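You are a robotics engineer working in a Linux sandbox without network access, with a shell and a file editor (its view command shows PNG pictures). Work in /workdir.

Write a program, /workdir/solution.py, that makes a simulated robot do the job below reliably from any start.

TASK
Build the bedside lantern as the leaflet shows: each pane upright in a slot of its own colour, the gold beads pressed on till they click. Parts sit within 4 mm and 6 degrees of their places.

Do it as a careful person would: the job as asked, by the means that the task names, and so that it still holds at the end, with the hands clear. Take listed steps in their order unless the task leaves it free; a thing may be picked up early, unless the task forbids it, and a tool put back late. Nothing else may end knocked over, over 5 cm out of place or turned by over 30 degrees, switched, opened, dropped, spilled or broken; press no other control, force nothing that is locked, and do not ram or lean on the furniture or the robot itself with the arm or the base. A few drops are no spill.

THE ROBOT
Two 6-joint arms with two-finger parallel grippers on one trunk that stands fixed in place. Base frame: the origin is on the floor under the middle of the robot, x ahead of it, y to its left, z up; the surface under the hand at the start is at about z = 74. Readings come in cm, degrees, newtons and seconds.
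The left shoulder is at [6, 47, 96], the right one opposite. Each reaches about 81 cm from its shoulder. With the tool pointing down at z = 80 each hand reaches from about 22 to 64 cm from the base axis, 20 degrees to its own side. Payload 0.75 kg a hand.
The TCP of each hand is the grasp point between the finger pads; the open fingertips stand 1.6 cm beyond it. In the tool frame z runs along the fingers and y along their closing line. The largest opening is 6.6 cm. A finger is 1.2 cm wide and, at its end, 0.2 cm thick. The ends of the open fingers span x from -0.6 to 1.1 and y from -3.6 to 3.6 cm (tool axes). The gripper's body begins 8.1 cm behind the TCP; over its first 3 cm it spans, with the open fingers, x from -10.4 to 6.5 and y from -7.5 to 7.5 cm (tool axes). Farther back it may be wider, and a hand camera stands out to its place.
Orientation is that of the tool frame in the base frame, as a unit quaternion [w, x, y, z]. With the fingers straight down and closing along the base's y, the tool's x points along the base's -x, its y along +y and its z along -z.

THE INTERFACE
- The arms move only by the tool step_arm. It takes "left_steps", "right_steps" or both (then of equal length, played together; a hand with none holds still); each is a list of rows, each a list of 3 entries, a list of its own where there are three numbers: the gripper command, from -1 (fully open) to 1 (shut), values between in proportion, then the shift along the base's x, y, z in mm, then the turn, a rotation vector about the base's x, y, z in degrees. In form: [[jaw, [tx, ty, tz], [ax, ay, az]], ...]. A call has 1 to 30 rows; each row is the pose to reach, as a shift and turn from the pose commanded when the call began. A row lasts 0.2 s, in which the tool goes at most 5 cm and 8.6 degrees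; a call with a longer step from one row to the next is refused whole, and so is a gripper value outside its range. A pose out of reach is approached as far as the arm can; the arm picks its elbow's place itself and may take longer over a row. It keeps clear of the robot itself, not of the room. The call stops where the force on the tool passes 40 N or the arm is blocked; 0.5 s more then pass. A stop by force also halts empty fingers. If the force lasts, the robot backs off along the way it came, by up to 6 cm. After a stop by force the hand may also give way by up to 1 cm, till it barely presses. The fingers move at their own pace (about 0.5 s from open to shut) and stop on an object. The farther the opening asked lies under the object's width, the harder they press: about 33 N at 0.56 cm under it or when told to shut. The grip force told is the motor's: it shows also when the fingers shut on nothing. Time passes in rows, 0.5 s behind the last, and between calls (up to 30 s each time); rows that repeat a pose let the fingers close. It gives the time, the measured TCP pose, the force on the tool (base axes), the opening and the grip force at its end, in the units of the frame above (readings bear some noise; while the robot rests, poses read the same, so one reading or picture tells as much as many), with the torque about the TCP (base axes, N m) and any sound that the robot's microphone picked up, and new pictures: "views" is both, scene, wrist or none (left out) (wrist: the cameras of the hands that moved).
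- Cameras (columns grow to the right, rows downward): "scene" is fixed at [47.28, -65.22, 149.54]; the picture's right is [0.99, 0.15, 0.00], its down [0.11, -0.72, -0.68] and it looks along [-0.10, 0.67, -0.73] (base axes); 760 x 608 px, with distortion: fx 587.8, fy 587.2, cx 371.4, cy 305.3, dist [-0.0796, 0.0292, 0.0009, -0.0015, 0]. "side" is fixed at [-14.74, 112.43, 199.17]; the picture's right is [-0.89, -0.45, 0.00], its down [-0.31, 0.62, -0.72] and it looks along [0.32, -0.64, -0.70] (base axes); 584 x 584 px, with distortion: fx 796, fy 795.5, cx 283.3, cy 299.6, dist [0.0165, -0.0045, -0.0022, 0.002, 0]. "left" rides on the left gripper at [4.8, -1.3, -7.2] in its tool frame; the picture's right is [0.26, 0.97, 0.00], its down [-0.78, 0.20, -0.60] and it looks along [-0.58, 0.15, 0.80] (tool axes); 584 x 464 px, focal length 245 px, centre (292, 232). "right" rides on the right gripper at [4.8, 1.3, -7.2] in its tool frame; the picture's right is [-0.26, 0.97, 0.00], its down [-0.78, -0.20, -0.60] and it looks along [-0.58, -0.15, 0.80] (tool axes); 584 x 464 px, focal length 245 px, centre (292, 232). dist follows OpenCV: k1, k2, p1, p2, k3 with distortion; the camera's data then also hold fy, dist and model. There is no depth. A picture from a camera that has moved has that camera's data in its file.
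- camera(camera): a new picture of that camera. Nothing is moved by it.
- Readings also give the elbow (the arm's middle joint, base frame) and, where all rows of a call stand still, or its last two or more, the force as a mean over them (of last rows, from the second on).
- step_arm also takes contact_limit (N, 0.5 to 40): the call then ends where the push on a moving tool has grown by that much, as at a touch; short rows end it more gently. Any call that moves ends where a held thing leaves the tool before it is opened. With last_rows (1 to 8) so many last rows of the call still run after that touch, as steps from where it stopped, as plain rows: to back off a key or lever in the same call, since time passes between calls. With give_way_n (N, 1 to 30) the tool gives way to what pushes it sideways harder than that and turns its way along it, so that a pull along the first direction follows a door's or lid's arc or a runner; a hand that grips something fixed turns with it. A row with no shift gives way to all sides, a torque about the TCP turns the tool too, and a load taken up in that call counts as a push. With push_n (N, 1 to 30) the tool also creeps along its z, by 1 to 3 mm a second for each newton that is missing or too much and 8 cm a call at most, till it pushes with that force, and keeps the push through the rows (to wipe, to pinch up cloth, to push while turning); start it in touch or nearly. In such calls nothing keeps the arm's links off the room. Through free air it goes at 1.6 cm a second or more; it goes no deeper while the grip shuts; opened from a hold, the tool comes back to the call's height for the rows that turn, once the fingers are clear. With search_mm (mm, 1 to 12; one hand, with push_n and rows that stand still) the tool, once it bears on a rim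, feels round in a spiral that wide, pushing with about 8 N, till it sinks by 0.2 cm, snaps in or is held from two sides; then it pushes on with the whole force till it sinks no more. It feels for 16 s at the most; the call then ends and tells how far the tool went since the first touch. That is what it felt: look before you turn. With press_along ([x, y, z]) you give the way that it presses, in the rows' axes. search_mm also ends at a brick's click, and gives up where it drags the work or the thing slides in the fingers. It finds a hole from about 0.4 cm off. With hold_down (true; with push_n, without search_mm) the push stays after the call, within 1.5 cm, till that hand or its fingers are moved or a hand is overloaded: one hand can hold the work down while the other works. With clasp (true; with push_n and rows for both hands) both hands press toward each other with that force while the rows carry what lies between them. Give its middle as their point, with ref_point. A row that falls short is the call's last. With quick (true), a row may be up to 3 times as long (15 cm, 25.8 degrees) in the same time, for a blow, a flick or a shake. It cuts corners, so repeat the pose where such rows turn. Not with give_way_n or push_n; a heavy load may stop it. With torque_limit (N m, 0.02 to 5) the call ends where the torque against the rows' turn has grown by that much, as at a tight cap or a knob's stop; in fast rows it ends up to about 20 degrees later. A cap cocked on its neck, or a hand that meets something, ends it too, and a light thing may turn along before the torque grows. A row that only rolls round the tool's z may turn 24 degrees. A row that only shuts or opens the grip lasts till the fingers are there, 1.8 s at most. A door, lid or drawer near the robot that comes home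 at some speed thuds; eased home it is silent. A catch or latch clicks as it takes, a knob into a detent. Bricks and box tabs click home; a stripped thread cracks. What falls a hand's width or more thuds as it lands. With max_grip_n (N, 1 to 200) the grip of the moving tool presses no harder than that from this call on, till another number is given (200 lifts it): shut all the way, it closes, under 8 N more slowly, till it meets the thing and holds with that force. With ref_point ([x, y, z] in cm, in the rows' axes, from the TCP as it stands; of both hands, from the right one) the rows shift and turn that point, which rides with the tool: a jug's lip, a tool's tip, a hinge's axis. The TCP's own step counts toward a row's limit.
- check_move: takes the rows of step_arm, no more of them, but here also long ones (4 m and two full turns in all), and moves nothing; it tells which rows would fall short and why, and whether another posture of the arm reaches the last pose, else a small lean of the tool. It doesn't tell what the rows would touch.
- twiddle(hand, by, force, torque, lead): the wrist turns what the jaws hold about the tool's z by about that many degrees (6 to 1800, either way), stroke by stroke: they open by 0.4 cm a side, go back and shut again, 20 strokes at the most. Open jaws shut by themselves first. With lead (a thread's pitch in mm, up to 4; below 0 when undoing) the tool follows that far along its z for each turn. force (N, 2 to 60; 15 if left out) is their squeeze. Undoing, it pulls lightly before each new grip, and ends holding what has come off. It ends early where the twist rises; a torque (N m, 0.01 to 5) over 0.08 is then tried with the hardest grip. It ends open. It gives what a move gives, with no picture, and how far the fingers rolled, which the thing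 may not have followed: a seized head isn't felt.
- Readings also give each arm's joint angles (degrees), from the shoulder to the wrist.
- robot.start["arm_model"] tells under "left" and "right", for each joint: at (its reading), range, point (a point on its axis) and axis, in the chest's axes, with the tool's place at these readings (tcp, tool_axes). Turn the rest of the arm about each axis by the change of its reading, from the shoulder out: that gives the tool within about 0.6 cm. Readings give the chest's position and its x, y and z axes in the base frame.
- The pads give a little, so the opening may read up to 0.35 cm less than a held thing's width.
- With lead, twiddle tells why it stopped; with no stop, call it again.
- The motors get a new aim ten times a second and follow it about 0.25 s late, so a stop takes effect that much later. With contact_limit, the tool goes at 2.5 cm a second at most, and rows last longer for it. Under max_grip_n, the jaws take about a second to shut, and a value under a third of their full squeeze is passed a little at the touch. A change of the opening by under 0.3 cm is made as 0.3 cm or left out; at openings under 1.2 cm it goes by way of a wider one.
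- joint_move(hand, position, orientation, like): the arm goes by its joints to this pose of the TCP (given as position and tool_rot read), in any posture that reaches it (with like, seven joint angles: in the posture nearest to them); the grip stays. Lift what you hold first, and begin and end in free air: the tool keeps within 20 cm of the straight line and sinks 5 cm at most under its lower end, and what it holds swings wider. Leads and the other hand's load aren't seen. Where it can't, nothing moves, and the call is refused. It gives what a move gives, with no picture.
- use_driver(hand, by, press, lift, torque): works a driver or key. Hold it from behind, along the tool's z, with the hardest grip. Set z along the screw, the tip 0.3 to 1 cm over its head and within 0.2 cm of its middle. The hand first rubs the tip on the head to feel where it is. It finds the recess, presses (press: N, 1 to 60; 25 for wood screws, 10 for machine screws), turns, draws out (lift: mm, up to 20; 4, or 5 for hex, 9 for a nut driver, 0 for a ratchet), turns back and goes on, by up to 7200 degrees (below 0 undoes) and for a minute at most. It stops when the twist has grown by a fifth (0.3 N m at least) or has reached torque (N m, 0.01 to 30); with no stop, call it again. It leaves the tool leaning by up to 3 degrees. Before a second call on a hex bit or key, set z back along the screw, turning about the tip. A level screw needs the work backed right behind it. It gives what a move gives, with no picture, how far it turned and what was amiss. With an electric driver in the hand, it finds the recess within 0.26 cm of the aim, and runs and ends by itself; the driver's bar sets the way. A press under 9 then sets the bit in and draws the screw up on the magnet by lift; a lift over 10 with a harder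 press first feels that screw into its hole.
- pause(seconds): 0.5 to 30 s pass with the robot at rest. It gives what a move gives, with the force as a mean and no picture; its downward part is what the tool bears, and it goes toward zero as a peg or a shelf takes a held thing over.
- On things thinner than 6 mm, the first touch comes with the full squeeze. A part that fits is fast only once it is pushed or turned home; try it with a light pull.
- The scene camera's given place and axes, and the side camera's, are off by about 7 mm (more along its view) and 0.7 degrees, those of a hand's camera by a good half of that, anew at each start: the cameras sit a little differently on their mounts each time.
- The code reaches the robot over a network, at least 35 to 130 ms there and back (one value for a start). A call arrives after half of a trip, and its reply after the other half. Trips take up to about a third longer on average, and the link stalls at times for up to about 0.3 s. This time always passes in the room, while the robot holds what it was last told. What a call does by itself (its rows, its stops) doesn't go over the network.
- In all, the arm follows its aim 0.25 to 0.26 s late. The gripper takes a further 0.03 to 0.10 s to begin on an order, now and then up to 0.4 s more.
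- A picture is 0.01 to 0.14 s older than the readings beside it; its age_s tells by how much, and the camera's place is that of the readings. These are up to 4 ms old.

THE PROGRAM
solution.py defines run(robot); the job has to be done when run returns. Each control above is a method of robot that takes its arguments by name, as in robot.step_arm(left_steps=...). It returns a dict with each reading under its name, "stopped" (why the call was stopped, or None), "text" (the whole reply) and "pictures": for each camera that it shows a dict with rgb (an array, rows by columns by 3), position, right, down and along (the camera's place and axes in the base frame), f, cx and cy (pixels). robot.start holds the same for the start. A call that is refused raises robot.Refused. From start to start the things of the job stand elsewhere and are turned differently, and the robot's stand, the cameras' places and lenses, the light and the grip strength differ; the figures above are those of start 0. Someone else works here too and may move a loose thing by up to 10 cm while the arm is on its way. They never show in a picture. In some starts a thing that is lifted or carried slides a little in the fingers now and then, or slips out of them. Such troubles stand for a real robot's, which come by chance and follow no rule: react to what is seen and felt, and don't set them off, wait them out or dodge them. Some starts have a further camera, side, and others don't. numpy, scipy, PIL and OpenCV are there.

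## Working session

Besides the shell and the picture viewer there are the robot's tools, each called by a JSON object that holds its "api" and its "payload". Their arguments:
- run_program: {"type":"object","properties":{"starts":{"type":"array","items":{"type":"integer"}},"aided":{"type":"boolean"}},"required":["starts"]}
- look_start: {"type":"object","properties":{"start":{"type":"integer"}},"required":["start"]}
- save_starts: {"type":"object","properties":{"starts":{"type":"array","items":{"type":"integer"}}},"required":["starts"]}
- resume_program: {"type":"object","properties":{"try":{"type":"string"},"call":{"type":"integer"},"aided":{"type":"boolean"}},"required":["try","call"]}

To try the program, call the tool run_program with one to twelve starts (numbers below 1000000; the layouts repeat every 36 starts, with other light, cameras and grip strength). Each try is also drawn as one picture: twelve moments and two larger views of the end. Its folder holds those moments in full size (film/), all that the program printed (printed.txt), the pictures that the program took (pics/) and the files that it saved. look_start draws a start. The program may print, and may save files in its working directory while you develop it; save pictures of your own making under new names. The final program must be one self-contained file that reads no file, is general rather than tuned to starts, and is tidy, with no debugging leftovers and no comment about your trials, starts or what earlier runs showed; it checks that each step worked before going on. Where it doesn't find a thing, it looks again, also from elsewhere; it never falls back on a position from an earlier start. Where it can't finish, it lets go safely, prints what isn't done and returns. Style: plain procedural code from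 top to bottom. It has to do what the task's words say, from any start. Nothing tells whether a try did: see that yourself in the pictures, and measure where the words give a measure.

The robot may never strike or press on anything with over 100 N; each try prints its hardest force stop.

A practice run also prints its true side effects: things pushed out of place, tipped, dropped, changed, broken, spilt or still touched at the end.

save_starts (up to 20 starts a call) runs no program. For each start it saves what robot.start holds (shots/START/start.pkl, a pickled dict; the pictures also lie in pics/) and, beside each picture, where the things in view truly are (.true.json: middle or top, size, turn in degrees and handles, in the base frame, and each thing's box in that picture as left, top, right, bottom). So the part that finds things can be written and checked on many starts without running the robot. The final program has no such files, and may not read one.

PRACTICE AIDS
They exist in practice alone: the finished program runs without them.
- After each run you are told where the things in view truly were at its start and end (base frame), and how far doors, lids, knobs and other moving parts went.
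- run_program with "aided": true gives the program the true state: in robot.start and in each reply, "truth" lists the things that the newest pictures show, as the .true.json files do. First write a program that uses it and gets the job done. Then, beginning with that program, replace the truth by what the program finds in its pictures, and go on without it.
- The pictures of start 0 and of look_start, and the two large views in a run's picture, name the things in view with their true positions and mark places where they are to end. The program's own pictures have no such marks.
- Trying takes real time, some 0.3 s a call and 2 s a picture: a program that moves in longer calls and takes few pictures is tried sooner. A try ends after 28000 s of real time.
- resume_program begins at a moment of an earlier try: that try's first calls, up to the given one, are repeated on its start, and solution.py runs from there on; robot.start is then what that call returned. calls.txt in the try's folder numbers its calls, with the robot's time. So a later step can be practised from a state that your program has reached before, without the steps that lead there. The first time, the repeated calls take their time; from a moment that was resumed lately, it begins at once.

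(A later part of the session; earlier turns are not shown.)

{"api": "run_program", "payload": {"starts": [86,89,90,91,92,93,94,95,96,97,99,100]}}

```text
start 86: the program ran to its end; ended at 1391 s after 907 calls; force stops 0; side effects: none; picture: runs/057_start86/film.png
truly, at the start (base frame, cm): lantern plinth middle [46.5, 3.0, 76.5], turned -90.0 degrees; electric candle middle [49.4, -10.6, 78.0], turned -77.0 degrees; lantern post middle [33.5, -12.0, 81.7], turned -90.0 degrees; lantern post middle [33.5, -16.4, 81.7], turned -90.0 degrees; lantern post middle [33.5, -20.8, 81.7], turned -90.0 degrees; lantern post middle [33.5, -25.2, 81.7], turned -90.0 degrees; lantern post middle [33.5, -29.6, 81.7], turned -90.0 degrees; lantern post middle [33.5, -34.0, 81.7], turned -90.0 degrees; green pane middle [36.8, 39.0, 80.4], turned -90.0 degrees; blue pane middle [36.8, 30.0, 80.4], turned -90.0 degrees; orange pane middle [36.8, 21.0, 80.4], turned -90.0 degrees; green pane middle [51.8, 30.0, 80.4], turned -90.0 degrees; blue pane middle [51.8, 21.0, 80.4], turned -90.0 degrees; orange pane middle [51.8, 39.0, 80.4], turned -90.0 degrees; lantern roof middle [50.9, -31.2, 77.4], turned -159.0 degrees; gold bead middle [41.3, 32.3, 75.4], turned 70.0 degrees
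truly, at the end (base frame, cm): lantern plinth middle [46.5, 3.0, 76.5], turned -90.0 degrees; electric candle middle [46.5, 3.0, 80.0], turned -133.0 degrees; lantern post middle [46.5, -4.8, 83.7], turned -105.0 degrees; lantern post middle [53.3, -0.9, 83.7], turned -45.0 degrees; lantern post middle [53.3, 6.9, 83.7], turned -120.0 degrees; lantern post middle [46.5, 10.8, 83.7], turned 152.0 degrees; lantern post middle [39.8, -0.9, 83.7], turned -134.0 degrees; lantern post middle [39.8, 6.9, 83.7], turned 178.0 degrees; green pane middle [43.1, 8.8, 82.4], turned 30.0 degrees; blue pane middle [39.7, 3.1, 82.4], turned -90.0 degrees; orange pane middle [49.8, 8.9, 82.4], turned -30.0 degrees; green pane middle [49.9, -2.8, 82.4], turned -150.0 degrees; blue pane middle [53.3, 3.0, 82.4], turned -90.0 degrees; orange pane middle [43.2, -2.9, 82.4], turned 150.0 degrees; lantern roof middle [46.5, 2.9, 91.2], turned 150.0 degrees; gold bead middle [53.3, -0.9, 90.2], turned 68.0 degrees
The lantern is built.
END t=1391 cpu=70 calls=907

start 89: the program ran to its end; ended at 1349 s after 834 calls; force stops 0; side effects: none; picture: runs/057_start89/film.png
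truly, at the start (base frame, cm): lantern plinth middle [46.5, 8.0, 76.5], turned -90.0 degrees; electric candle middle [52.4, -7.5, 78.0], turned 25.0 degrees; lantern post middle [33.5, -7.0, 81.7], turned -90.0 degrees; lantern post middle [33.5, -11.4, 81.7], turned -90.0 degrees; lantern post middle [33.5, -15.8, 81.7], turned -90.0 degrees; lantern post middle [33.5, -20.2, 81.7], turned -90.0 degrees; lantern post middle [33.5, -24.6, 81.7], turned -90.0 degrees; lantern post middle [33.5, -29.0, 81.7], turned -90.0 degrees; green pane middle [36.8, 44.0, 80.4], turned -90.0 degrees; blue pane middle [36.8, 35.0, 80.4], turned -90.0 degrees; orange pane middle [36.8, 26.0, 80.4], turned -90.0 degrees; green pane middle [51.8, 35.0, 80.4], turned -90.0 degrees; blue pane middle [51.8, 26.0, 80.4], turned -90.0 degrees; orange pane middle [51.8, 44.0, 80.4], turned -90.0 degrees; lantern roof middle [49.9, -26.8, 77.4], turned 124.0 degrees; gold bead middle [46.6, -8.0, 75.4], turned -76.0 degrees
truly, at the end (base frame, cm): lantern plinth middle [46.5, 8.0, 76.5], turned -90.0 degrees; electric candle middle [46.5, 8.1, 80.0], turned 99.0 degrees; lantern post middle [46.5, 15.8, 83.7], turned -61.0 degrees; lantern post middle [46.5, 0.2, 83.7], turned -76.0 degrees; lantern post middle [53.3, 4.1, 83.7], turned -45.0 degrees; lantern post middle [39.7, 4.1, 83.7], turned 16.0 degrees; lantern post middle [53.3, 11.9, 83.7], turned 16.0 degrees; lantern post middle [39.7, 11.9, 83.7], turned 15.0 degrees; green pane middle [43.1, 13.9, 82.4], turned 30.0 degrees; blue pane middle [39.7, 8.0, 82.4], turned -90.0 degrees; orange pane middle [49.8, 13.9, 82.4], turned -29.0 degrees; green pane middle [49.8, 2.1, 82.4], turned -150.0 degrees; blue pane middle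 [53.2, 8.0, 82.4], turned -90.0 degrees; orange pane middle [43.1, 2.2, 82.4], turned -30.0 degrees; lantern roof middle [46.5, 8.0, 91.3], turned -90.0 degrees; gold bead middle [39.7, 11.9, 90.2], turned 172.0 degrees
The lantern is built.
END t=1349 cpu=64 calls=834

start 90: the program ran to its end; ended at 1481 s after 896 calls; force stops 0; side effects: none; picture: runs/057_start90/film.png
truly, at the start (base frame, cm): lantern plinth middle [45.8, -1.1, 76.5], turned -92.0 degrees; electric candle middle [51.7, -20.7, 78.0], turned -60.0 degrees; lantern post middle [32.3, -15.7, 81.7], turned -92.0 degrees; lantern post middle [32.2, -20.1, 81.7], turned -92.0 degrees; lantern post middle [32.0, -24.5, 81.7], turned -92.0 degrees; lantern post middle [31.9, -28.9, 81.7], turned -92.0 degrees; lantern post middle [31.8, -33.3, 81.7], turned -92.0 degrees; lantern post middle [31.6, -37.7, 81.7], turned -92.0 degrees; green pane middle [37.2, 35.2, 80.4], turned -92.0 degrees; blue pane middle [36.9, 26.2, 80.4], turned -92.0 degrees; orange pane middle [36.6, 17.2, 80.4], turned -92.0 degrees; green pane middle [51.9, 25.7, 80.4], turned -92.0 degrees; blue pane middle [51.6, 16.7, 80.4], turned -92.0 degrees; orange pane middle [52.2, 34.7, 80.4], turned -92.0 degrees; lantern roof middle [49.5, -40.2, 77.4], turned 69.0 degrees; gold bead middle [27.5, -13.2, 75.4], turned -61.0 degrees
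truly, at the end (base frame, cm): lantern plinth middle [45.8, -1.1, 76.5], turned -92.0 degrees; electric candle middle [45.8, -1.1, 80.0], turned -30.0 degrees; lantern post middle [46.1, 6.7, 83.7], turned -32.0 degrees; lantern post middle [52.4, -5.2, 83.7], turned -16.0 degrees; lantern post middle [52.7, 2.6, 83.7], turned -16.0 degrees; lantern post middle [38.9, -4.8, 83.7], turned -78.0 degrees; lantern post middle [45.5, -8.9, 83.7], turned -78.0 degrees; lantern post middle [39.2, 3.0, 83.7], turned -124.0 degrees; green pane middle [42.6, 4.8, 82.4], turned 28.0 degrees; blue pane middle [39.0, -0.8, 82.4], turned -91.0 degrees; orange pane middle [49.4, 4.7, 82.4], turned -32.0 degrees; green pane middle [49.0, -7.0, 82.4], turned -152.0 degrees; blue pane middle [52.5, -1.3, 82.4], turned -92.0 degrees; orange pane middle [42.2, -6.8, 82.4], turned -32.0 degrees; lantern roof middle [45.8, -1.1, 91.2], turned 28.0 degrees; gold bead middle [45.5, -8.9, 90.2], turned -40.0 degrees
The lantern is built.
END t=1481 cpu=68 calls=896

start 91: the program ran to its end; ended at 1461 s after 951 calls; force stops 0; side effects: none; picture: runs/057_start91/film.png
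truly, at the start (base frame, cm): lantern plinth middle [50.8, 9.5, 76.5], turned -91.0 degrees; electric candle middle [54.6, -6.4, 78.0], turned 158.0 degrees; lantern post middle [37.7, -5.3, 81.7], turned -91.0 degrees; lantern post middle [37.6, -9.7, 81.7], turned -91.0 degrees; lantern post middle [37.6, -14.1, 81.7], turned -91.0 degrees; lantern post middle [37.6, -18.5, 81.7], turned -91.0 degrees; lantern post middle [37.5, -22.9, 81.7], turned -91.0 degrees; lantern post middle [37.5, -27.3, 81.7], turned -91.0 degrees; green pane middle [41.4, 45.6, 80.4], turned -91.0 degrees; blue pane middle [41.3, 36.6, 80.4], turned -91.0 degrees; orange pane middle [41.2, 27.6, 80.4], turned -91.0 degrees; green pane middle [56.3, 36.5, 80.4], turned -91.0 degrees; blue pane middle [56.2, 27.5, 80.4], turned -91.0 degrees; orange pane middle [56.4, 45.5, 80.4], turned -91.0 degrees; lantern roof middle [50.9, -21.3, 77.4], turned 88.0 degrees; gold bead middle [39.3, 2.7, 75.4], turned -69.0 degrees
truly, at the end (base frame, cm): lantern plinth middle [50.8, 9.5, 76.5], turned -90.0 degrees; electric candle middle [50.8, 9.6, 80.0], turned -142.0 degrees; lantern post middle [50.8, 1.7, 83.7], turned 0.0 degrees; lantern post middle [57.6, 13.4, 83.7], turned -62.0 degrees; lantern post middle [57.6, 5.5, 83.7], turned -30.0 degrees; lantern post middle [50.9, 17.3, 83.7], turned -120.0 degrees; lantern post middle [44.1, 13.5, 83.7], turned 29.0 degrees; lantern post middle [44.0, 5.7, 83.7], turned 1.0 degrees; green pane middle [47.5, 15.4, 82.4], turned 30.0 degrees; blue pane middle [44.0, 9.6, 82.4], turned -90.0 degrees; orange pane middle [54.1, 15.4, 82.4], turned -31.0 degrees; green pane middle [54.2, 3.7, 82.4], turned -150.0 degrees; blue pane middle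 [57.6, 9.5, 82.4], turned -91.0 degrees; orange pane middle [47.4, 3.7, 82.4], turned -31.0 degrees; lantern roof middle [50.8, 9.5, 91.3], turned -150.0 degrees; gold bead middle [57.6, 5.5, 90.2], turned -158.0 degrees
The lantern is built.
END t=1461 cpu=73 calls=951

start 92: the program ran to its end; ended at 3027 s after 1622 calls; force stops 0; side effects: none; picture: runs/057_start92/film.png
truly, at the start (base frame, cm): lantern plinth middle [45.7, 3.6, 76.5], turned -90.0 degrees; electric candle middle [54.8, -10.0, 78.0], turned -169.0 degrees; lantern post middle [32.8, -11.5, 81.7], turned -90.0 degrees; lantern post middle [32.8, -15.9, 81.7], turned -90.0 degrees; lantern post middle [32.8, -20.3, 81.7], turned -90.0 degrees; lantern post middle [32.9, -24.7, 81.7], turned -90.0 degrees; lantern post middle [32.9, -29.1, 81.7], turned -90.0 degrees; lantern post middle [32.9, -33.5, 81.7], turned -90.0 degrees; green pane middle [35.7, 39.5, 80.4], turned -90.0 degrees; blue pane middle [35.8, 30.5, 80.4], turned -90.0 degrees; orange pane middle [35.8, 21.5, 80.4], turned -90.0 degrees; green pane middle [50.8, 30.6, 80.4], turned -90.0 degrees; blue pane middle [50.8, 21.6, 80.4], turned -90.0 degrees; orange pane middle [50.7, 39.6, 80.4], turned -90.0 degrees; lantern roof middle [48.8, -31.6, 77.4], turned 3.0 degrees; gold bead middle [42.1, 27.2, 75.4], turned 9.0 degrees
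truly, at the end (base frame, cm): lantern plinth middle [45.6, 3.9, 76.5], turned -91.0 degrees; electric candle middle [45.6, 4.0, 80.0], turned -138.0 degrees; lantern post middle [52.2, -0.1, 83.7], turned -102.0 degrees; lantern post middle [45.4, -3.9, 83.7], turned -66.0 degrees; lantern post middle [38.9, 7.9, 83.7], turned 8.0 degrees; lantern post middle [52.4, 7.7, 83.7], turned 145.0 degrees; lantern post middle [38.7, 0.1, 83.7], turned -100.0 degrees; lantern post middle [45.7, 11.7, 83.7], turned 9.0 degrees; green pane middle [42.4, 9.9, 82.4], turned -151.0 degrees; blue pane middle [38.8, 4.0, 82.4], turned -91.0 degrees; orange pane middle [49.0, 9.7, 82.4], turned -31.0 degrees; green pane middle [48.8, -2.0, 82.4], turned -151.0 degrees; blue pane middle [52.3, 3.8, 82.4], turned -91.0 degrees; orange pane middle [42.1, -1.9, 82.4], turned -31.0 degrees; lantern roof middle [45.6, 3.9, 91.3], turned -91.0 degrees; gold bead middle [45.4, -3.9, 90.2], turned -165.0 degrees
The lantern is built.
END t=3027 cpu=158 calls=1622

start 93: the program ran to its end; ended at 1644 s after 1088 calls; force stops 0; side effects: none; picture: runs/057_start93/film.png
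truly, at the start (base frame, cm): lantern plinth middle [55.4, -5.7, 76.5], turned -89.0 degrees; electric candle middle [59.6, -25.6, 78.0], turned -22.0 degrees; lantern post middle [42.6, -20.9, 81.7], turned -89.0 degrees; lantern post middle [42.7, -25.3, 81.7], turned -89.0 degrees; lantern post middle [42.7, -29.7, 81.7], turned -89.0 degrees; lantern post middle [42.8, -34.1, 81.7], turned -89.0 degrees; lantern post middle [42.8, -38.5, 81.7], turned -89.0 degrees; lantern post middle [42.9, -42.9, 81.7], turned -89.0 degrees; green pane middle [45.2, 30.2, 80.4], turned -89.0 degrees; blue pane middle [45.4, 21.2, 80.4], turned -89.0 degrees; orange pane middle [45.5, 12.2, 80.4], turned -89.0 degrees; green pane middle [60.4, 21.4, 80.4], turned -89.0 degrees; blue pane middle [60.5, 12.4, 80.4], turned -89.0 degrees; orange pane middle [60.2, 30.4, 80.4], turned -89.0 degrees; lantern roof middle [63.6, -43.2, 77.4], turned -106.0 degrees; gold bead middle [43.3, 2.6, 75.4], turned 35.0 degrees
truly, at the end (base frame, cm): lantern plinth middle [55.5, -5.7, 76.5], turned -89.0 degrees; electric candle middle [55.5, -5.6, 80.0], turned -7.0 degrees; lantern post middle [62.2, -1.7, 83.7], turned 0.0 degrees; lantern post middle [48.7, -1.8, 83.7], turned -58.0 degrees; lantern post middle [48.8, -9.7, 83.7], turned -91.0 degrees; lantern post middle [55.6, -13.5, 83.7], turned -163.0 degrees; lantern post middle [62.3, -9.5, 83.7], turned -149.0 degrees; lantern post middle [55.4, 2.1, 83.7], turned -134.0 degrees; green pane middle [52.0, 0.2, 82.4], turned -149.0 degrees; blue pane middle [62.2, -5.6, 82.4], turned 90.0 degrees; orange pane middle [52.1, -11.6, 82.4], turned 151.0 degrees; green pane middle [59.0, -11.5, 82.4], turned -149.0 degrees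; blue pane middle [48.7, -5.8, 82.4], turned -89.0 degrees; orange pane middle [58.7, 0.3, 82.4], turned -29.0 degrees; lantern roof middle [55.5, -5.7, 91.3], turned -149.0 degrees; gold bead middle [55.4, 2.1, 90.2], turned 144.0 degrees
The lantern is built.
END t=1644 cpu=87 calls=1088

start 94: the program ran to its end; ended at 2788 s after 1606 calls; force stops 0; side effects: none; picture: runs/057_start94/film.png
truly, at the start (base frame, cm): lantern plinth middle [50.0, 0.9, 76.5], turned -2.0 degrees; electric candle middle [60.9, -14.4, 78.0], turned 102.0 degrees; lantern post middle [38.5, -17.0, 81.7], turned -90.0 degrees; lantern post middle [38.5, -21.4, 81.7], turned -90.0 degrees; lantern post middle [38.5, -25.8, 81.7], turned -90.0 degrees; lantern post middle [38.5, -30.2, 81.7], turned -90.0 degrees; lantern post middle [38.5, -34.6, 81.7], turned -90.0 degrees; lantern post middle [38.5, -39.0, 81.7], turned -90.0 degrees; green pane middle [41.8, 34.0, 80.4], turned -90.0 degrees; blue pane middle [41.8, 25.0, 80.4], turned -90.0 degrees; orange pane middle [41.8, 16.0, 80.4], turned -90.0 degrees; green pane middle [56.8, 25.0, 80.4], turned -90.0 degrees; blue pane middle [56.8, 16.0, 80.4], turned -90.0 degrees; orange pane middle [56.8, 34.0, 80.4], turned -90.0 degrees; lantern roof middle [58.7, -37.3, 77.4], turned -74.0 degrees; gold bead middle [30.1, -9.4, 74.8], turned 150.0 degrees
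truly, at the end (base frame, cm): lantern plinth middle [50.1, 1.0, 76.5], turned -2.0 degrees; electric candle middle [50.2, 1.0, 80.0], turned 115.0 degrees; lantern post middle [57.9, 0.8, 83.7], turned -81.0 degrees; lantern post middle [46.4, 7.9, 83.7], turned -43.0 degrees; lantern post middle [54.3, 7.6, 83.7], turned 172.0 degrees; lantern post middle [45.9, -5.6, 83.7], turned -150.0 degrees; lantern post middle [42.3, 1.3, 83.7], turned -171.0 degrees; lantern post middle [53.7, -5.9, 83.7], turned -126.0 degrees; green pane middle [56.1, 4.2, 82.4], turned -62.0 degrees; blue pane middle [50.4, 7.8, 82.4], turned -2.0 degrees; orange pane middle [55.8, -2.6, 82.4], turned -122.0 degrees; green pane middle [44.1, -2.2, 82.4], turned -62.0 degrees; blue pane middle [49.9, -5.7, 82.4], turned 178.0 degrees; orange pane middle [44.4, 4.7, 82.4], turned -122.0 degrees; lantern roof middle [50.1, 1.1, 91.2], turned -122.0 degrees; gold bead middle [45.9, -5.6, 90.2], turned 7.0 degrees
The lantern is built.
END t=2788 cpu=162 calls=1606

start 95: the program ran to its end; ended at 1369 s after 908 calls; force stops 0; side effects: none; picture: runs/057_start95/film.png
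truly, at the start (base frame, cm): lantern plinth middle [56.0, 8.3, 76.5], turned -90.0 degrees; electric candle middle [64.0, -6.2, 78.0], turned -90.0 degrees; lantern post middle [42.9, -6.6, 81.7], turned -90.0 degrees; lantern post middle [42.9, -11.0, 81.7], turned -90.0 degrees; lantern post middle [42.9, -15.4, 81.7], turned -90.0 degrees; lantern post middle [42.9, -19.8, 81.7], turned -90.0 degrees; lantern post middle [42.9, -24.2, 81.7], turned -90.0 degrees; lantern post middle [42.8, -28.6, 81.7], turned -90.0 degrees; green pane middle [46.4, 44.4, 80.4], turned -90.0 degrees; blue pane middle [46.4, 35.4, 80.4], turned -90.0 degrees; orange pane middle [46.4, 26.4, 80.4], turned -90.0 degrees; green pane middle [61.4, 35.3, 80.4], turned -90.0 degrees; blue pane middle [61.4, 26.3, 80.4], turned -90.0 degrees; orange pane middle [61.4, 44.3, 80.4], turned -90.0 degrees; lantern roof middle [56.1, -30.7, 77.4], turned 74.0 degrees; gold bead middle [56.9, 29.9, 75.4], turned -48.0 degrees
truly, at the end (base frame, cm): lantern plinth middle [56.0, 8.2, 76.5], turned -90.0 degrees; electric candle middle [56.0, 8.2, 80.0], turned -104.0 degrees; lantern post middle [62.7, 4.4, 83.7], turned -29.0 degrees; lantern post middle [56.0, 0.4, 83.7], turned -90.0 degrees; lantern post middle [62.7, 12.1, 83.7], turned -74.0 degrees; lantern post middle [55.9, 16.0, 83.7], turned -120.0 degrees; lantern post middle [49.2, 12.0, 83.7], turned -149.0 degrees; lantern post middle [49.3, 4.2, 83.7], turned -134.0 degrees; green pane middle [52.6, 14.0, 82.4], turned 30.0 degrees; blue pane middle [49.2, 8.2, 82.4], turned -90.0 degrees; orange pane middle [59.3, 14.1, 82.4], turned -30.0 degrees; green pane middle [59.4, 2.4, 82.4], turned -150.0 degrees; blue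 pane middle [62.7, 8.2, 82.4], turned -89.0 degrees; orange pane middle [52.6, 2.4, 82.4], turned -30.0 degrees; lantern roof middle [56.0, 8.2, 91.3], turned 30.0 degrees; gold bead middle [62.7, 12.1, 90.2], turned 174.0 degrees
The lantern is built.
END t=1369 cpu=68 calls=908

start 96: the program ran to its end; ended at 2162 s after 1391 calls; force stops 0; side effects: none; picture: runs/057_start96/film.png
truly, at the start (base frame, cm): lantern plinth middle [56.5, 8.0, 76.5], turned -90.0 degrees; electric candle middle [63.7, -6.7, 78.0], turned 11.0 degrees; lantern post middle [43.5, -7.0, 81.7], turned -90.0 degrees; lantern post middle [43.5, -11.4, 81.7], turned -90.0 degrees; lantern post middle [43.5, -15.8, 81.7], turned -90.0 degrees; lantern post middle [43.5, -20.2, 81.7], turned -90.0 degrees; lantern post middle [43.5, -24.6, 81.7], turned -90.0 degrees; lantern post middle [43.5, -29.0, 81.7], turned -90.0 degrees; green pane middle [46.8, 44.0, 80.4], turned -90.0 degrees; blue pane middle [46.8, 35.0, 80.4], turned -90.0 degrees; orange pane middle [46.8, 26.0, 80.4], turned -90.0 degrees; green pane middle [61.8, 35.0, 80.4], turned -90.0 degrees; blue pane middle [61.8, 26.0, 80.4], turned -90.0 degrees; orange pane middle [61.8, 44.0, 80.4], turned -90.0 degrees; lantern roof middle [61.8, -26.3, 77.4], turned -92.0 degrees; gold bead middle [47.1, -10.1, 75.4], turned 49.0 degrees
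truly, at the end (base frame, cm): lantern plinth middle [56.5, 8.0, 76.5], turned -90.0 degrees; electric candle middle [56.4, 8.0, 80.0], turned -4.0 degrees; lantern post middle [63.2, 11.9, 83.7], turned -60.0 degrees; lantern post middle [63.2, 4.1, 83.7], turned -30.0 degrees; lantern post middle [56.5, 0.2, 83.7], turned 14.0 degrees; lantern post middle [56.5, 15.8, 83.7], turned -120.0 degrees; lantern post middle [49.7, 11.9, 83.7], turned 61.0 degrees; lantern post middle [49.7, 4.1, 83.7], turned 15.0 degrees; green pane middle [53.1, 13.8, 82.4], turned 30.0 degrees; blue pane middle [49.7, 8.0, 82.4], turned -90.0 degrees; orange pane middle [59.8, 13.8, 82.4], turned -30.0 degrees; green pane middle [59.8, 2.2, 82.4], turned -150.0 degrees; blue pane middle [63.2, 8.0, 82.4], turned -90.0 degrees; orange pane middle [53.0, 2.1, 82.4], turned -30.0 degrees; lantern roof middle [56.4, 8.0, 91.3], turned 150.0 degrees; gold bead middle [56.5, 0.2, 90.2], turned 172.0 degrees
The lantern is built.
END t=2162 cpu=93 calls=1391

start 97: the program ran to its end; ended at 1495 s after 1010 calls; force stops 0; side effects: none; picture: runs/057_start97/film.png
truly, at the start (base frame, cm): lantern plinth middle [51.5, -7.0, 76.5], turned -90.0 degrees; electric candle middle [59.5, -21.5, 78.0], turned -90.0 degrees; lantern post middle [38.5, -22.0, 81.7], turned -90.0 degrees; lantern post middle [38.5, -26.4, 81.7], turned -90.0 degrees; lantern post middle [38.5, -30.8, 81.7], turned -90.0 degrees; lantern post middle [38.5, -35.2, 81.7], turned -90.0 degrees; lantern post middle [38.5, -39.6, 81.7], turned -90.0 degrees; lantern post middle [38.5, -44.0, 81.7], turned -90.0 degrees; green pane middle [41.8, 29.0, 80.4], turned -90.0 degrees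; blue pane middle [41.8, 20.0, 80.4], turned -90.0 degrees; orange pane middle [41.8, 11.0, 80.4], turned -90.0 degrees; green pane middle [56.8, 20.0, 80.4], turned -90.0 degrees; blue pane middle [56.8, 11.0, 80.4], turned -90.0 degrees; orange pane middle [56.8, 29.0, 80.4], turned -90.0 degrees; lantern roof middle [51.1, -35.6, 77.4], turned 94.0 degrees; gold bead middle [29.9, 23.4, 74.8], turned -148.0 degrees
truly, at the end (base frame, cm): lantern plinth middle [51.5, -7.0, 76.5], turned -90.0 degrees; electric candle middle [51.6, -6.9, 80.0], turned -60.0 degrees; lantern post middle [58.3, -3.0, 83.7], turned -15.0 degrees; lantern post middle [58.3, -10.8, 83.7], turned -33.0 degrees; lantern post middle [51.5, 0.9, 83.7], turned 0.0 degrees; lantern post middle [44.7, -3.0, 83.7], turned 3.0 degrees; lantern post middle [44.7, -10.9, 83.7], turned -60.0 degrees; lantern post middle [51.5, -14.8, 83.7], turned -57.0 degrees; green pane middle [48.1, -1.1, 82.4], turned -150.0 degrees; blue pane middle [58.2, -7.0, 82.4], turned 90.0 degrees; orange pane middle [48.1, -12.8, 82.4], turned 150.0 degrees; green pane middle [54.9, -12.8, 82.4], turned -150.0 degrees; blue pane middle [44.8, -7.0, 82.4], turned -90.0 degrees; orange pane middle [54.8, -1.1, 82.4], turned -30.0 degrees; lantern roof middle [51.5, -7.0, 91.3], turned -150.0 degrees; gold bead middle [44.7, -3.0, 90.2], turned 119.0 degrees
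The lantern is built.
END t=1495 cpu=91 calls=1010

start 99: the program ran to its end; ended at 1462 s after 915 calls; force stops 0; side effects: none; picture: runs/057_start99/film.png
truly, at the start (base frame, cm): lantern plinth middle [55.3, 9.1, 76.5], turned 84.0 degrees; electric candle middle [64.6, -9.0, 78.0], turned 114.0 degrees; lantern post middle [42.6, -7.0, 81.7], turned -91.0 degrees; lantern post middle [42.6, -11.4, 81.7], turned -91.0 degrees; lantern post middle [42.5, -15.8, 81.7], turned -91.0 degrees; lantern post middle [42.5, -20.2, 81.7], turned -91.0 degrees; lantern post middle [42.4, -24.6, 81.7], turned -91.0 degrees; lantern post middle [42.3, -29.0, 81.7], turned -91.0 degrees; green pane middle [46.5, 43.9, 80.4], turned -91.0 degrees; blue pane middle [46.4, 34.9, 80.4], turned -91.0 degrees; orange pane middle [46.3, 25.9, 80.4], turned -91.0 degrees; green pane middle [61.4, 34.7, 80.4], turned -91.0 degrees; blue pane middle [61.3, 25.7, 80.4], turned -91.0 degrees; orange pane middle [61.5, 43.7, 80.4], turned -91.0 degrees; lantern roof middle [54.5, -25.6, 77.4], turned 87.0 degrees; gold bead middle [39.6, 11.9, 75.4], turned 54.0 degrees
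truly, at the end (base frame, cm): lantern plinth middle [55.3, 9.1, 76.5], turned 84.0 degrees; electric candle middle [55.4, 9.1, 80.0], turned 48.0 degrees; lantern post middle [54.5, 1.3, 83.7], turned -52.0 degrees; lantern post middle [61.7, 4.5, 83.7], turned -81.0 degrees; lantern post middle [62.5, 12.3, 83.7], turned -52.0 degrees; lantern post middle [56.1, 16.8, 83.7], turned -127.0 degrees; lantern post middle [49.0, 13.7, 83.7], turned -174.0 degrees; lantern post middle [48.2, 5.9, 83.7], turned -140.0 degrees; green pane middle [52.6, 15.2, 82.4], turned 24.0 degrees; blue pane middle [48.6, 9.7, 82.4], turned -96.0 degrees; orange pane middle [59.3, 14.6, 82.4], turned -36.0 degrees; green pane middle [58.0, 2.9, 82.4], turned -156.0 degrees; blue pane middle [62.0, 8.3, 82.4], turned -96.0 degrees; orange pane middle [51.3, 3.7, 82.4], turned 144.0 degrees; lantern roof middle [55.4, 9.0, 91.2], turned -156.0 degrees; gold bead middle [56.1, 16.8, 90.2], turned 62.0 degrees
The lantern is built.
END t=1462 cpu=67 calls=915

start 100: the program ran to its end; ended at 1503 s after 955 calls; force stops 0; side effects: none; picture: runs/057_start100/film.png
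truly, at the start (base frame, cm): lantern plinth middle [55.6, 9.5, 76.5], turned -89.0 degrees; electric candle middle [63.8, -4.9, 78.0], turned -89.0 degrees; lantern post middle [42.8, -5.7, 81.7], turned -89.0 degrees; lantern post middle [42.8, -10.1, 81.7], turned -89.0 degrees; lantern post middle [42.9, -14.5, 81.7], turned -89.0 degrees; lantern post middle [42.9, -18.9, 81.7], turned -89.0 degrees; lantern post middle [43.0, -23.3, 81.7], turned -89.0 degrees; lantern post middle [43.0, -27.7, 81.7], turned -89.0 degrees; green pane middle [45.4, 45.4, 80.4], turned -89.0 degrees; blue pane middle [45.5, 36.4, 80.4], turned -89.0 degrees; orange pane middle [45.6, 27.4, 80.4], turned -89.0 degrees; green pane middle [60.5, 36.5, 80.4], turned -89.0 degrees; blue pane middle [60.6, 27.5, 80.4], turned -89.0 degrees; orange pane middle [60.4, 45.5, 80.4], turned -89.0 degrees; lantern roof middle [61.3, -23.3, 77.4], turned 93.0 degrees; gold bead middle [56.5, 34.1, 75.4], turned 42.0 degrees
truly, at the end (base frame, cm): lantern plinth middle [55.5, 9.4, 76.5], turned -89.0 degrees; electric candle middle [55.4, 9.3, 80.0], turned -104.0 degrees; lantern post middle [55.6, 1.6, 83.7], turned -101.0 degrees; lantern post middle [62.3, 5.5, 83.7], turned -101.0 degrees; lantern post middle [62.2, 13.3, 83.7], turned -60.0 degrees; lantern post middle [55.4, 17.1, 83.7], turned -102.0 degrees; lantern post middle [48.8, 5.4, 83.7], turned -149.0 degrees; lantern post middle [48.7, 13.1, 83.7], turned -179.0 degrees; green pane middle [52.0, 15.1, 82.4], turned -149.0 degrees; blue pane middle [48.7, 9.3, 82.4], turned -90.0 degrees; orange pane middle [58.8, 15.3, 82.4], turned -29.0 degrees; green pane middle [59.0, 3.6, 82.4], turned -149.0 degrees; blue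 pane middle [62.3, 9.5, 82.4], turned -89.0 degrees; orange pane middle [52.1, 3.5, 82.4], turned 151.0 degrees; lantern roof middle [55.4, 9.3, 91.2], turned 30.0 degrees; gold bead middle [62.2, 13.3, 90.2], turned 69.0 degrees
The lantern is built.
END t=1503 cpu=74 calls=955
```

```bash
cd /workdir; python3 ev.py 057; cat ev.py
```

```text
057_start100 #161 pane>slot0:+ooooo #177 R3(0):-ooooo #194 R3(1):-ooooo #212 R3(1):oooooo #448 post>socket4+RIM:oooo-o #471 R5(1):oooooo | The lantern is built. t=1503 cpu=74 calls=955
057_start86 #134 candle>ring+T+candle>ring+pane>slot5:ooooo+ #155 R4(1):oooooo #390 post>socket5+RIM:oooooo #466 post>socket0:o-oooo #489 R0(1):oooooo | The lantern is built. t=1391 cpu=70 calls=907
057_start89  | The lantern is built. t=1349 cpu=64 calls=834
057_start90 #158 pane>slot5:+ooooo #177 R3(0):oooooo #311 pane>slot1:o-oooo #329 R0(1):oooooo #372 post>socket1+RIM:o-oooo #391 R0(1):oooooo #587 post>socket3+RIM:oooooo | The lantern is built. t=1481 cpu=68 calls=896
057_start91 #211 pane>slot2:oo+ooo #228 R2(1):oooooo #470 post>socket0+RIM:oooooo #560 post>socket2+RIM:oooooo | The lantern is built. t=1461 cpu=73 calls=951
057_start92 #271 pane>slot1:o-oooo #291 R0(0):oooooo #332 pane>slot3:o-oooo #351 R0(1):o-oooo #372 R0(1):o-oooo #392 R0(1):o-oooo #412 R0(1):o-oooo #430 R0(1):o-oooo #451 R0(1):oooooo #485 post>socket5:o-oooo #506 R0(1):oooooo #688 post>socket1:++oooo #741 R0(1):+oo--+ #799 R1(0):+ooo-+ #831 R0(1):+oo--+ #854 R1(1):+oo--+ #872 R1(1):+ooo-+ #894 R3(1):oooo-+ #915 R1(1):oooo-+ #934 R3(1):oooo-+ #957 R1(1):oooo-+ #981 R3(1):-ooo-+ #1009 R1(0):-ooo-+ #1037 R3(1):oooo-+ #1058 R4(1):oooo-o #1081 R3(1):oooo-+ #1100 R4(1):oooo-o #1122 R5(1):oooooo #1183 R5(1):oooooo #1221 pane>slot2:oooo-o #1242 R5(1):oooooo #1272 roof>top:oooo-o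 #1288 R5(1):oooooo | The lantern is built. t=3027 cpu=158 calls=1622
057_start93 #340 pane>slot1:o-oooo #358 R5(1):oooooo #397 pane>slot2:o-oooo #415 R5(1):oooooo #930 bead>pin1+RIM+RIM:oooooo #981 bead>pin3+T:oooooo | The lantern is built. t=1644 cpu=87 calls=1088
057_start94 #285 pane>slot2:oo-ooo #310 R4(1):oooooo #443 post>socket5+RIM:oooooo #513 post>socket1:-++-++ #531 R0(1):-++-o+ #550 R1(1):o++-o+ #570 R0(1):o++-o+ #591 R2(2):o++-o- #612 R2(2):o++-oo #632 R3(0):o++ooo #654 R4(1):o+-ooo #682 R2(1):o+-oo- #712 R2(2):o+-ooo #739 R4(1):o++ooo #762 R4(1):o+oooo #784 R5(1):oooooo #812 R4(1):o-+ooo #839 R4(1):o--ooo #860 R4(1):o-oooo #882 R5(1):oooooo #907 R4(1):oooooo #942 post>socket2:oo-ooo #960 R4(1):oooooo #991 roof>top:oo-ooo #1009 R4(1):oooooo #1040 roof>top:oo-ooo #1059 R4(1):oooooo #1091 roof>top:oo-ooo #1112 R4(1):oooooo #1144 roof>top:oo-ooo #1163 R4(1):oooooo #1194 roof>top:oo-ooo #1214 R4(1):oooooo #1246 roof>top:oo-ooo #1266 R4(1):oooooo | The lantern is built. t=2788 cpu=162 calls=1606
057_start95 #135 candle>ring+RIM+pane>slot0:oooooo #279 pane>slot2:oo+ooo #295 R2(1):oooooo #666 bead>pin5+T:oooooo #741 bead>pin0+T:oooooo | The lantern is built. t=1369 cpu=68 calls=908
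057_start96 #339 post>socket5:ooooo- #356 R4(1):oooooo #401 post>socket4:ooooo+ #421 R4(1):oooooo #465 post>socket0:ooooo+ #483 R4(1):oooooo #518 post>socket1:ooooo+ #534 R4(1):oooooo #570 post>socket2:ooooo+ #588 R4(1):oooooo #624 post>socket3:ooooo+ #647 R4(2):oooooo #674 roof>top:ooooo+ #691 R4(2):oooooo #718 roof>top:ooooo+ #736 R4(2):oooooo #764 roof>top:ooooo+ #783 R4(2):oooooo #808 roof>top:ooooo+ #824 R4(2):oooooo #849 roof>top:ooooo+ #865 R4(1):oooooo #891 roof>top:ooooo+ #907 R4(2):oooooo #933 roof>top:ooooo+ #951 R4(2):oooooo #976 roof>top:ooooo+ #994 R4(2):oooooo #1019 roof>top:ooooo+ #1035 R4(2):oooooo #1061 roof>top:ooooo+ #1077 R4(1):oooooo #1182 bead>pin5+RIM:oooooo | The lantern is built. t=2162 cpu=93 calls=1391
057_start97 #358 pane>slot3+RIM:oooooo | The lantern is built. t=1495 cpu=91 calls=1010
057_start99 #436 post>socket4+RIM:oooooo #614 post>socket2+RIM+RIM:oooooo | The lantern is built. t=1462 cpu=67 calls=915
# python3 ev.py RUNPREFIX : tipping events and rightings
import sys,glob,re
for d in sorted(glob.glob(f'runs/{sys.argv[1]}*')):
    try: L=open(d+'/dbg/log.txt').read().split('\n')
    except OSError: continue
    prev=[0]*6; act=[]; out=[]; call=''
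    for l in L:
        s=l.split()
        if not s: continue
        if s[0]=='plan': act.append(s[1]+'>'+s[-1].split('[')[0] if 'spare' not in l else s[1]+'>spare')
        if s[0]=='stroke' and 'inf' not in l: act.append('R%s(%.0f)'%(s[2],float(s[3])))
        if 'met the rim' in l: act.append('RIM')
        if s[0]=='Trouble:': act.append('T')
        if 'STEP' in l: call=s[0]
        if s[0]=='leans':
            v=[0 if x=='.' else float(x.split('/')[0]) for x in re.sub(r't= *\d+','',l).split()[1:]]
            st=[(x>1.7)-(x<-1.7) for x in v]
            if st!=prev or any(a[0] in 'RT' for a in act): out.append(call+' '+'+'.join(act)+':'+''.join('-o+'[k+1] for k in st))
            prev=st; act=[]
    print(d[5:],' '.join(out),'|',L[-3][:30],L[-2][4:])
```

```bash
cd /workdir; grep -n "STEP" runs/057_start96/dbg/log.txt | sed -n 24,46p | tr '\n' ' '; awk '/^#933 /,/^#1130 /' runs/057_start96/dbg/log.txt | grep -v "settle\|lower\| ends" | cut -c1-170 | head -150
```

```text
633:#736 t=1199 cpu=54 STEP roof top 658:#764 t=1233 cpu=56 STEP roof top 676:#783 t=1272 cpu=57 STEP roof top 699:#808 t=1294 cpu=58 STEP roof top 714:#824 t=1330 cpu=59 STEP roof top 737:#849 t=1352 cpu=61 STEP roof top 752:#865 t=1388 cpu=61 STEP roof top 776:#891 t=1412 cpu=63 STEP roof top 791:#907 t=1447 cpu=64 STEP roof top 815:#933 t=1470 cpu=65 STEP roof top 832:#951 t=1508 cpu=66 STEP roof top 855:#976 t=1530 cpu=68 STEP roof top 872:#994 t=1569 cpu=69 STEP roof top 895:#1019 t=1590 cpu=71 STEP roof top 910:#1035 t=1626 cpu=72 STEP roof top 934:#1061 t=1649 cpu=73 STEP roof top 949:#1077 t=1684 cpu=74 STEP roof top 981:#1117 t=1736 cpu=76 STEP bead pin0 1042:#1182 t=1845 cpu=82 STEP bead pin0 1074:#1223 t=1904 cpu=83 STEP bead pin1 1107:#1262 t=1958 cpu=86 STEP bead pin2 1141:#1305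 t=2027 cpu=87 STEP bead pin3 1171:#1343 t=2084 cpu=89 STEP bead pin3 #933 t=1470 cpu=65 STEP roof top
   leans t=1470  -0.1/?  0.5/? -0.2/? -0.1/? -0.2/?  4.8/?
  #934 look scene n21 mean 0.59
 stroke pane 4 1.6293322840922948 left [ 0.82  0.   -0.57] 4.716336950125676
  #938 look left  n7 mean 0.67
 lean pane 4 4.725919480036611 [0.02 0.12 2.83]
  #940 look left  n7 mean 0.68
 lean pane 4 4.5621025770904975 [0.04 0.1  0.32]
  #944 look left  n6 mean 0.65
 lean pane 4 4.526516561604723 [-0.01 -0.16  0.11]
  #946 look left  n6 mean 0.67
 lean pane 4 0.4514031662129994 [-0.13 -0.15  0.15]
  #950 look left  n6 mean 0.67
 lean pane 4 -0.3392837241666133 [ 0.04 -0.26  0.61]
#951 t=1508 cpu=66 STEP roof top
   leans t=1508  -0.2/?  0.4/? -0.2/? -0.0/?  0.1/? -0.3/?
  #952 look scene n21 mean 0.59
 plan roof cost 1.18 right width 2.17 tilt 60 -> top
  #956 look right n2 mean 0.76
  #958 look right n2 mean 0.75
  #960 look right n2 mean 0.74
  #963 look right n1 mean 0.52 roof 0.52/134 d[-0.01 -0.   -0.  ] sd 0.07
  #964 TIPPED pane 4 scene camera [36. 32. 43.] [0.13 0.21 0.65]
  #964 look scene n21 mean 0.58 roof 0.44/137 d[-0.01  0.04 -0.01] sd 0.06
  #966 look right n1 mean 0.55 roof 0.55/135 d[-0.  0. -0.] sd 0.51
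  #967 look right n1 mean 0.55 roof 0.55/135 d[ 0.  0. -0.] sd 0.51
  #970 look right n2 mean 0.75 roof 0.67/135 d[ 0.01 -0.    0.04] sd 0.52
  #976 look right n2 mean 0.76
 put roof [-0.01 -0.06  0.05 -0.06 -0.06 -0.3 ] plinth [-0.09 -0.    0.05  0.05  0.11 -0.11]
#976 t=1530 cpu=68 STEP roof top
   leans t=1530  -0.1/?  0.4/? -0.2/? -0.1/? -0.2/?  4.6/?
  #977 look scene n21 mean 0.58
 stroke pane 4 1.8890762189413546 left [ 0.74  0.2  -0.64] 4.70956978082129
  #981 look left  n7 mean 0.66
 lean pane 4 4.802135389787644 [-0.04  0.02  2.94]
  #983 look left  n7 mean 0.66
 lean pane 4 4.778824548434236 [-0.02 -0.01  0.69]
  #985 look left  n7 mean 0.66
 lean pane 4 4.685387265104466 [ 0.09 -0.09  0.11]
  #987 look left  n8 mean 0.65
 lean pane 4 0.51187734400299 [-0.11 -0.09  0.14]
  #989 look left  n8 mean 0.67
 lean pane 4 -0.20733172693672486 [-0.15 -0.04  0.14]
  #993 look left  n7 mean 0.67
 lean pane 4 -0.18044373689446708 [-0.14 -0.23  0.76]
#994 t=1569 cpu=69 STEP roof top
   leans t=1569  -0.2/?  0.4/? -0.2/? -0.1/? -0.0/? -0.2/?
  #995 look scene n21 mean 0.59
 plan roof cost 1.18 right width 2.17 tilt 60 -> top
  #999 look right n2 mean 0.76
  #1001 look right n2 mean 0.74
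  #1003 look right n2 mean 0.75
  #1006 look right n1 mean 0.51 roof 0.51/138 d[ 0.   -0.02  0.  ] sd 0.07
  #1007 TIPPED pane 4 scene camera [36. 32. 43.] [0.12 0.21 0.66]
  #1007 look scene n21 mean 0.57 roof 0.45/138 d[-0.02  0.03 -0.01] sd 0.06
  #1009 look right n1 mean 0.56 roof 0.56/138 d[ 0. -0. -0.] sd 0.52
  #1010 look right n1 mean 0.54 roof 0.54/136 d[ 0. -0.  0.] sd 0.52
  #1013 look right n2 mean 0.74 roof 0.64/138 d[0. 0. 0.] sd 0.52
  #1019 look right n2 mean 0.77
 put roof [ 0.02 -0.02  0.04 -0.03 -0.06 -0.3 ] plinth [-0.09 -0.    0.05  0.04  0.11 -0.12]
#1019 t=1590 cpu=71 STEP roof top
   leans t=1590  -0.1/?  0.5/? -0.2/? -0.1/? -0.2/?  4.7/?
  #1020 look scene n21 mean 0.58
 stroke pane 4 1.5488849274194458 left [ 0.74  0.2  -0.64] 4.782848041782989
  #1024 look left  n7 mean 0.67
 lean pane 4 4.836033583737086 [-0.1  -0.06  2.95]
  #1026 look left  n7 mean 0.67
 lean pane 4 4.945351580628133 [-0.01  0.07  0.43]
  #1028 look left  n7 mean 0.68
 lean pane 4 4.752213826993328 [0.13 0.02 0.11]
  #1030 look left  n8 mean 0.67
 lean pane 4 0.2662264946453171 [-0.03 -0.05  0.14]
  #1034 look left  n8 mean 0.66
 lean pane 4 -0.17582183810429047 [0.17 0.02 0.71]
#1035 t=1626 cpu=72 STEP roof top
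   leans t=1626  -0.2/?  0.4/? -0.2/? -0.1/? -0.1/? -0.2/?
  #1036 look scene n21 mean 0.59
 plan roof cost 1.18 right width 2.17 tilt 60 -> top
  #1040 look right n2 mean 0.77
  #1042 look right n2 mean 0.75
  #1045 look right n2 mean 0.74
  #1048 look right n1 mean 0.51 roof 0.51/138 d[-0.  0.  0.] sd 0.07
  #1049 TIPPED pane 4 scene camera [36. 32. 43.] [0.12 0.22 0.65]
  #1049 look scene n21 mean 0.58 roof 0.44/137 d[-0.01  0.02 -0.01] sd 0.06
  #1051 look right n1 mean 0.55 roof 0.55/135 d[ 0. -0. -0.] sd 0.51
  #1052 look right n1 mean 0.56 roof 0.56/135 d[-0.  0. -0.] sd 0.51
  #1055 look right n2 mean 0.75 roof 0.67/134 d[-0.   -0.01  0.02] sd 0.52
  #1061 look right n2 mean 0.77
 put roof [ 0.01 -0.01  0.04  0.   -0.03 -0.19] plinth [-0.09 -0.    0.06  0.03  0.11 -0.12]
#1061 t=1649 cpu=73 STEP roof top
   leans t=1649  -0.1/?  0.4/? -0.2/? -0.1/? -0.2/?  4.7/?
  #1062 look scene n21 mean 0.59
 stroke pane 4 1.4168298659336434 left [ 0.74  0.2  -0.64] 4.733179844321404
  #1066 look left  n7 mean 0.66
 lean pane 4 4.820756693504758 [0.02 0.04 2.94]
  #1068 look left  n7 mean 0.68
 lean pane 4 4.796278517976797 [0.04 0.07 0.58]
  #1070 look left  n7 mean 0.67
 lean pane 4 4.5288095529462025 [ 0.15 -0.02  0.11]
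  #1072 look left  n8 mean 0.57
 lean pane 4 0.28367114884707395 [-0.04 -0.03  0.14]
  #1076 look left  n8 mean 0.68
 lean pane 4 -0.18234392405825417 [0.08 0.08 0.6 ]
#1077 t=1684 cpu=74 STEP roof top
   leans t=1684  -0.2/?  0.4/? -0.2/? -0.1/?  0.0/? -0.2/?
  #1078 look scene n21 mean 0.59
 plan roof cost 1.18 right width 2.17 tilt 60 -> top
  #1082 look right n2 mean 0.77
  #1084 look right n2 mean 0.75
  #1086 look right n2 mean 0.75
  #1090 look right n1 mean 0.51 roof 0.51/132 d[-0.03 -0.01  0.01] sd 0.07
  #1091 look scene n21 mean 0.58 roof 0.46/136 d[-0.01  0.01 -0.  ] sd 0.06
  #1098 look right n1 mean 0.60 roof 0.60/134 d[0.01 0.02 0.  ] sd 0.12
  #1099 look left  n14 mean 0.58 roof 0.55/170 d[ 0.08 -0.02 -0.01] sd 0.04 LOW plinth 0.35/23
  #1105 look right n1 mean 0.60 roof 0.60/135 d[-0.  0.  0.] sd 0.06
  #1106 look left  n12 mean 0.52 roof 0.51/166 d[ 0.01 -0.01 -0.02] sd 0.04
  #1116 look right n7 mean 0.55
  #1117 look left  n11 mean 0.56 LOW post 4 0.21/21
 put roof [ 0.01 -0.    0.01  0.1   0.04  0.24] plinth [-0.11  0.02  0.06  0.06  0.09 -0.31]
#1117 t=1736 cpu=76 STEP bead pin0
   leans t=1736  -0.1/?  0.4/?  0.1/? -0.0/? -0.1/? -0.1/?
  #1118 look scene n16 mean 0.51 LOW post 3 0.35/21 LOW pane 0 0.33/20
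 inspect pane 0 left
  #1120 look left  n10 mean 0.68
 inspect pane 1 left
  #1122 look left  n13 mean 0.64
 inspect pane 3 left
  #1124 look left  n13 mean 0.55
 inspect pane 4 left
  #1127 look left  n13 mean 0.66
 inspect pane 4 right
  #1130 look right n12 mean 0.65
 plan bead 0 cost 1.98 right width 1.75 tilt 60 -> pin5
    found? plinth right 0.49 0.36/90 [56.55  7.47 74.61]
  #1137 look right n6 mean 0.65 LOW plinth 0.33/98
    found? plinth right 0.19 0.28/80 [55.95  6.76 74.62]
  #1139 look right n4 mean 0.58 LOW plinth 0.25/69
  #1141 look right n4 mean 0.51 LOW plinth 0.18/46
  #1144 look right n7 mean 0.58 bead 0 0.70/38 d[-0.02  0.07 -0.22] sd 0.03 LOW post 5 0.25/67 LOW plinth 0.37/98
  #1148 look right n4 mean 0.65 bead 0 0.76/36 d[0.06 0.06 0.01] sd 0.12
  #1149 look left  n6 mean 0.58 bead 0 0.66/24 d[-0.32 -0.27 -0.04] sd 0.05 LOW post 0 0.27/19
  #1155 look right n5 mean 0.58 bead 0 0.71/41 d[-0.01  0.01 -0.02] sd 0.06 LOW post 2 0.25/14
  #1156 look left  n6 mean 0.57 bead 0 0.65/26 d[-0.03 -0.02  0.  ] sd 0.04 LOW post 0 0.29/19
The bead met the rim; aiming again.
  #1162 look right n5 mean 0.61 bead 0 0.74/38 d[0.11 0.13 0.  ] sd 0.10 LOW post 2 0.32/18
  #1163 look left  n6 mean 0.58 bead 0 0.65/23 d[-0.14 -0.12 -0.02] sd 0.05 LOW post 0 0.31/19
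   #1173 press 3 at [0.08 0.05 0.19] F [-0.4 -0.6  2.9]
   #1174 press 6 at [0.07 0.06 0.14] F [2.  1.9 6.4]
   #1175 press 9 at [0.08 0.04 0.09] F [ 0.8  0.  11.3]
   #1176 press 12 at [0.08 0.07 0.06] F [ 0.   0.1 13.6]
```

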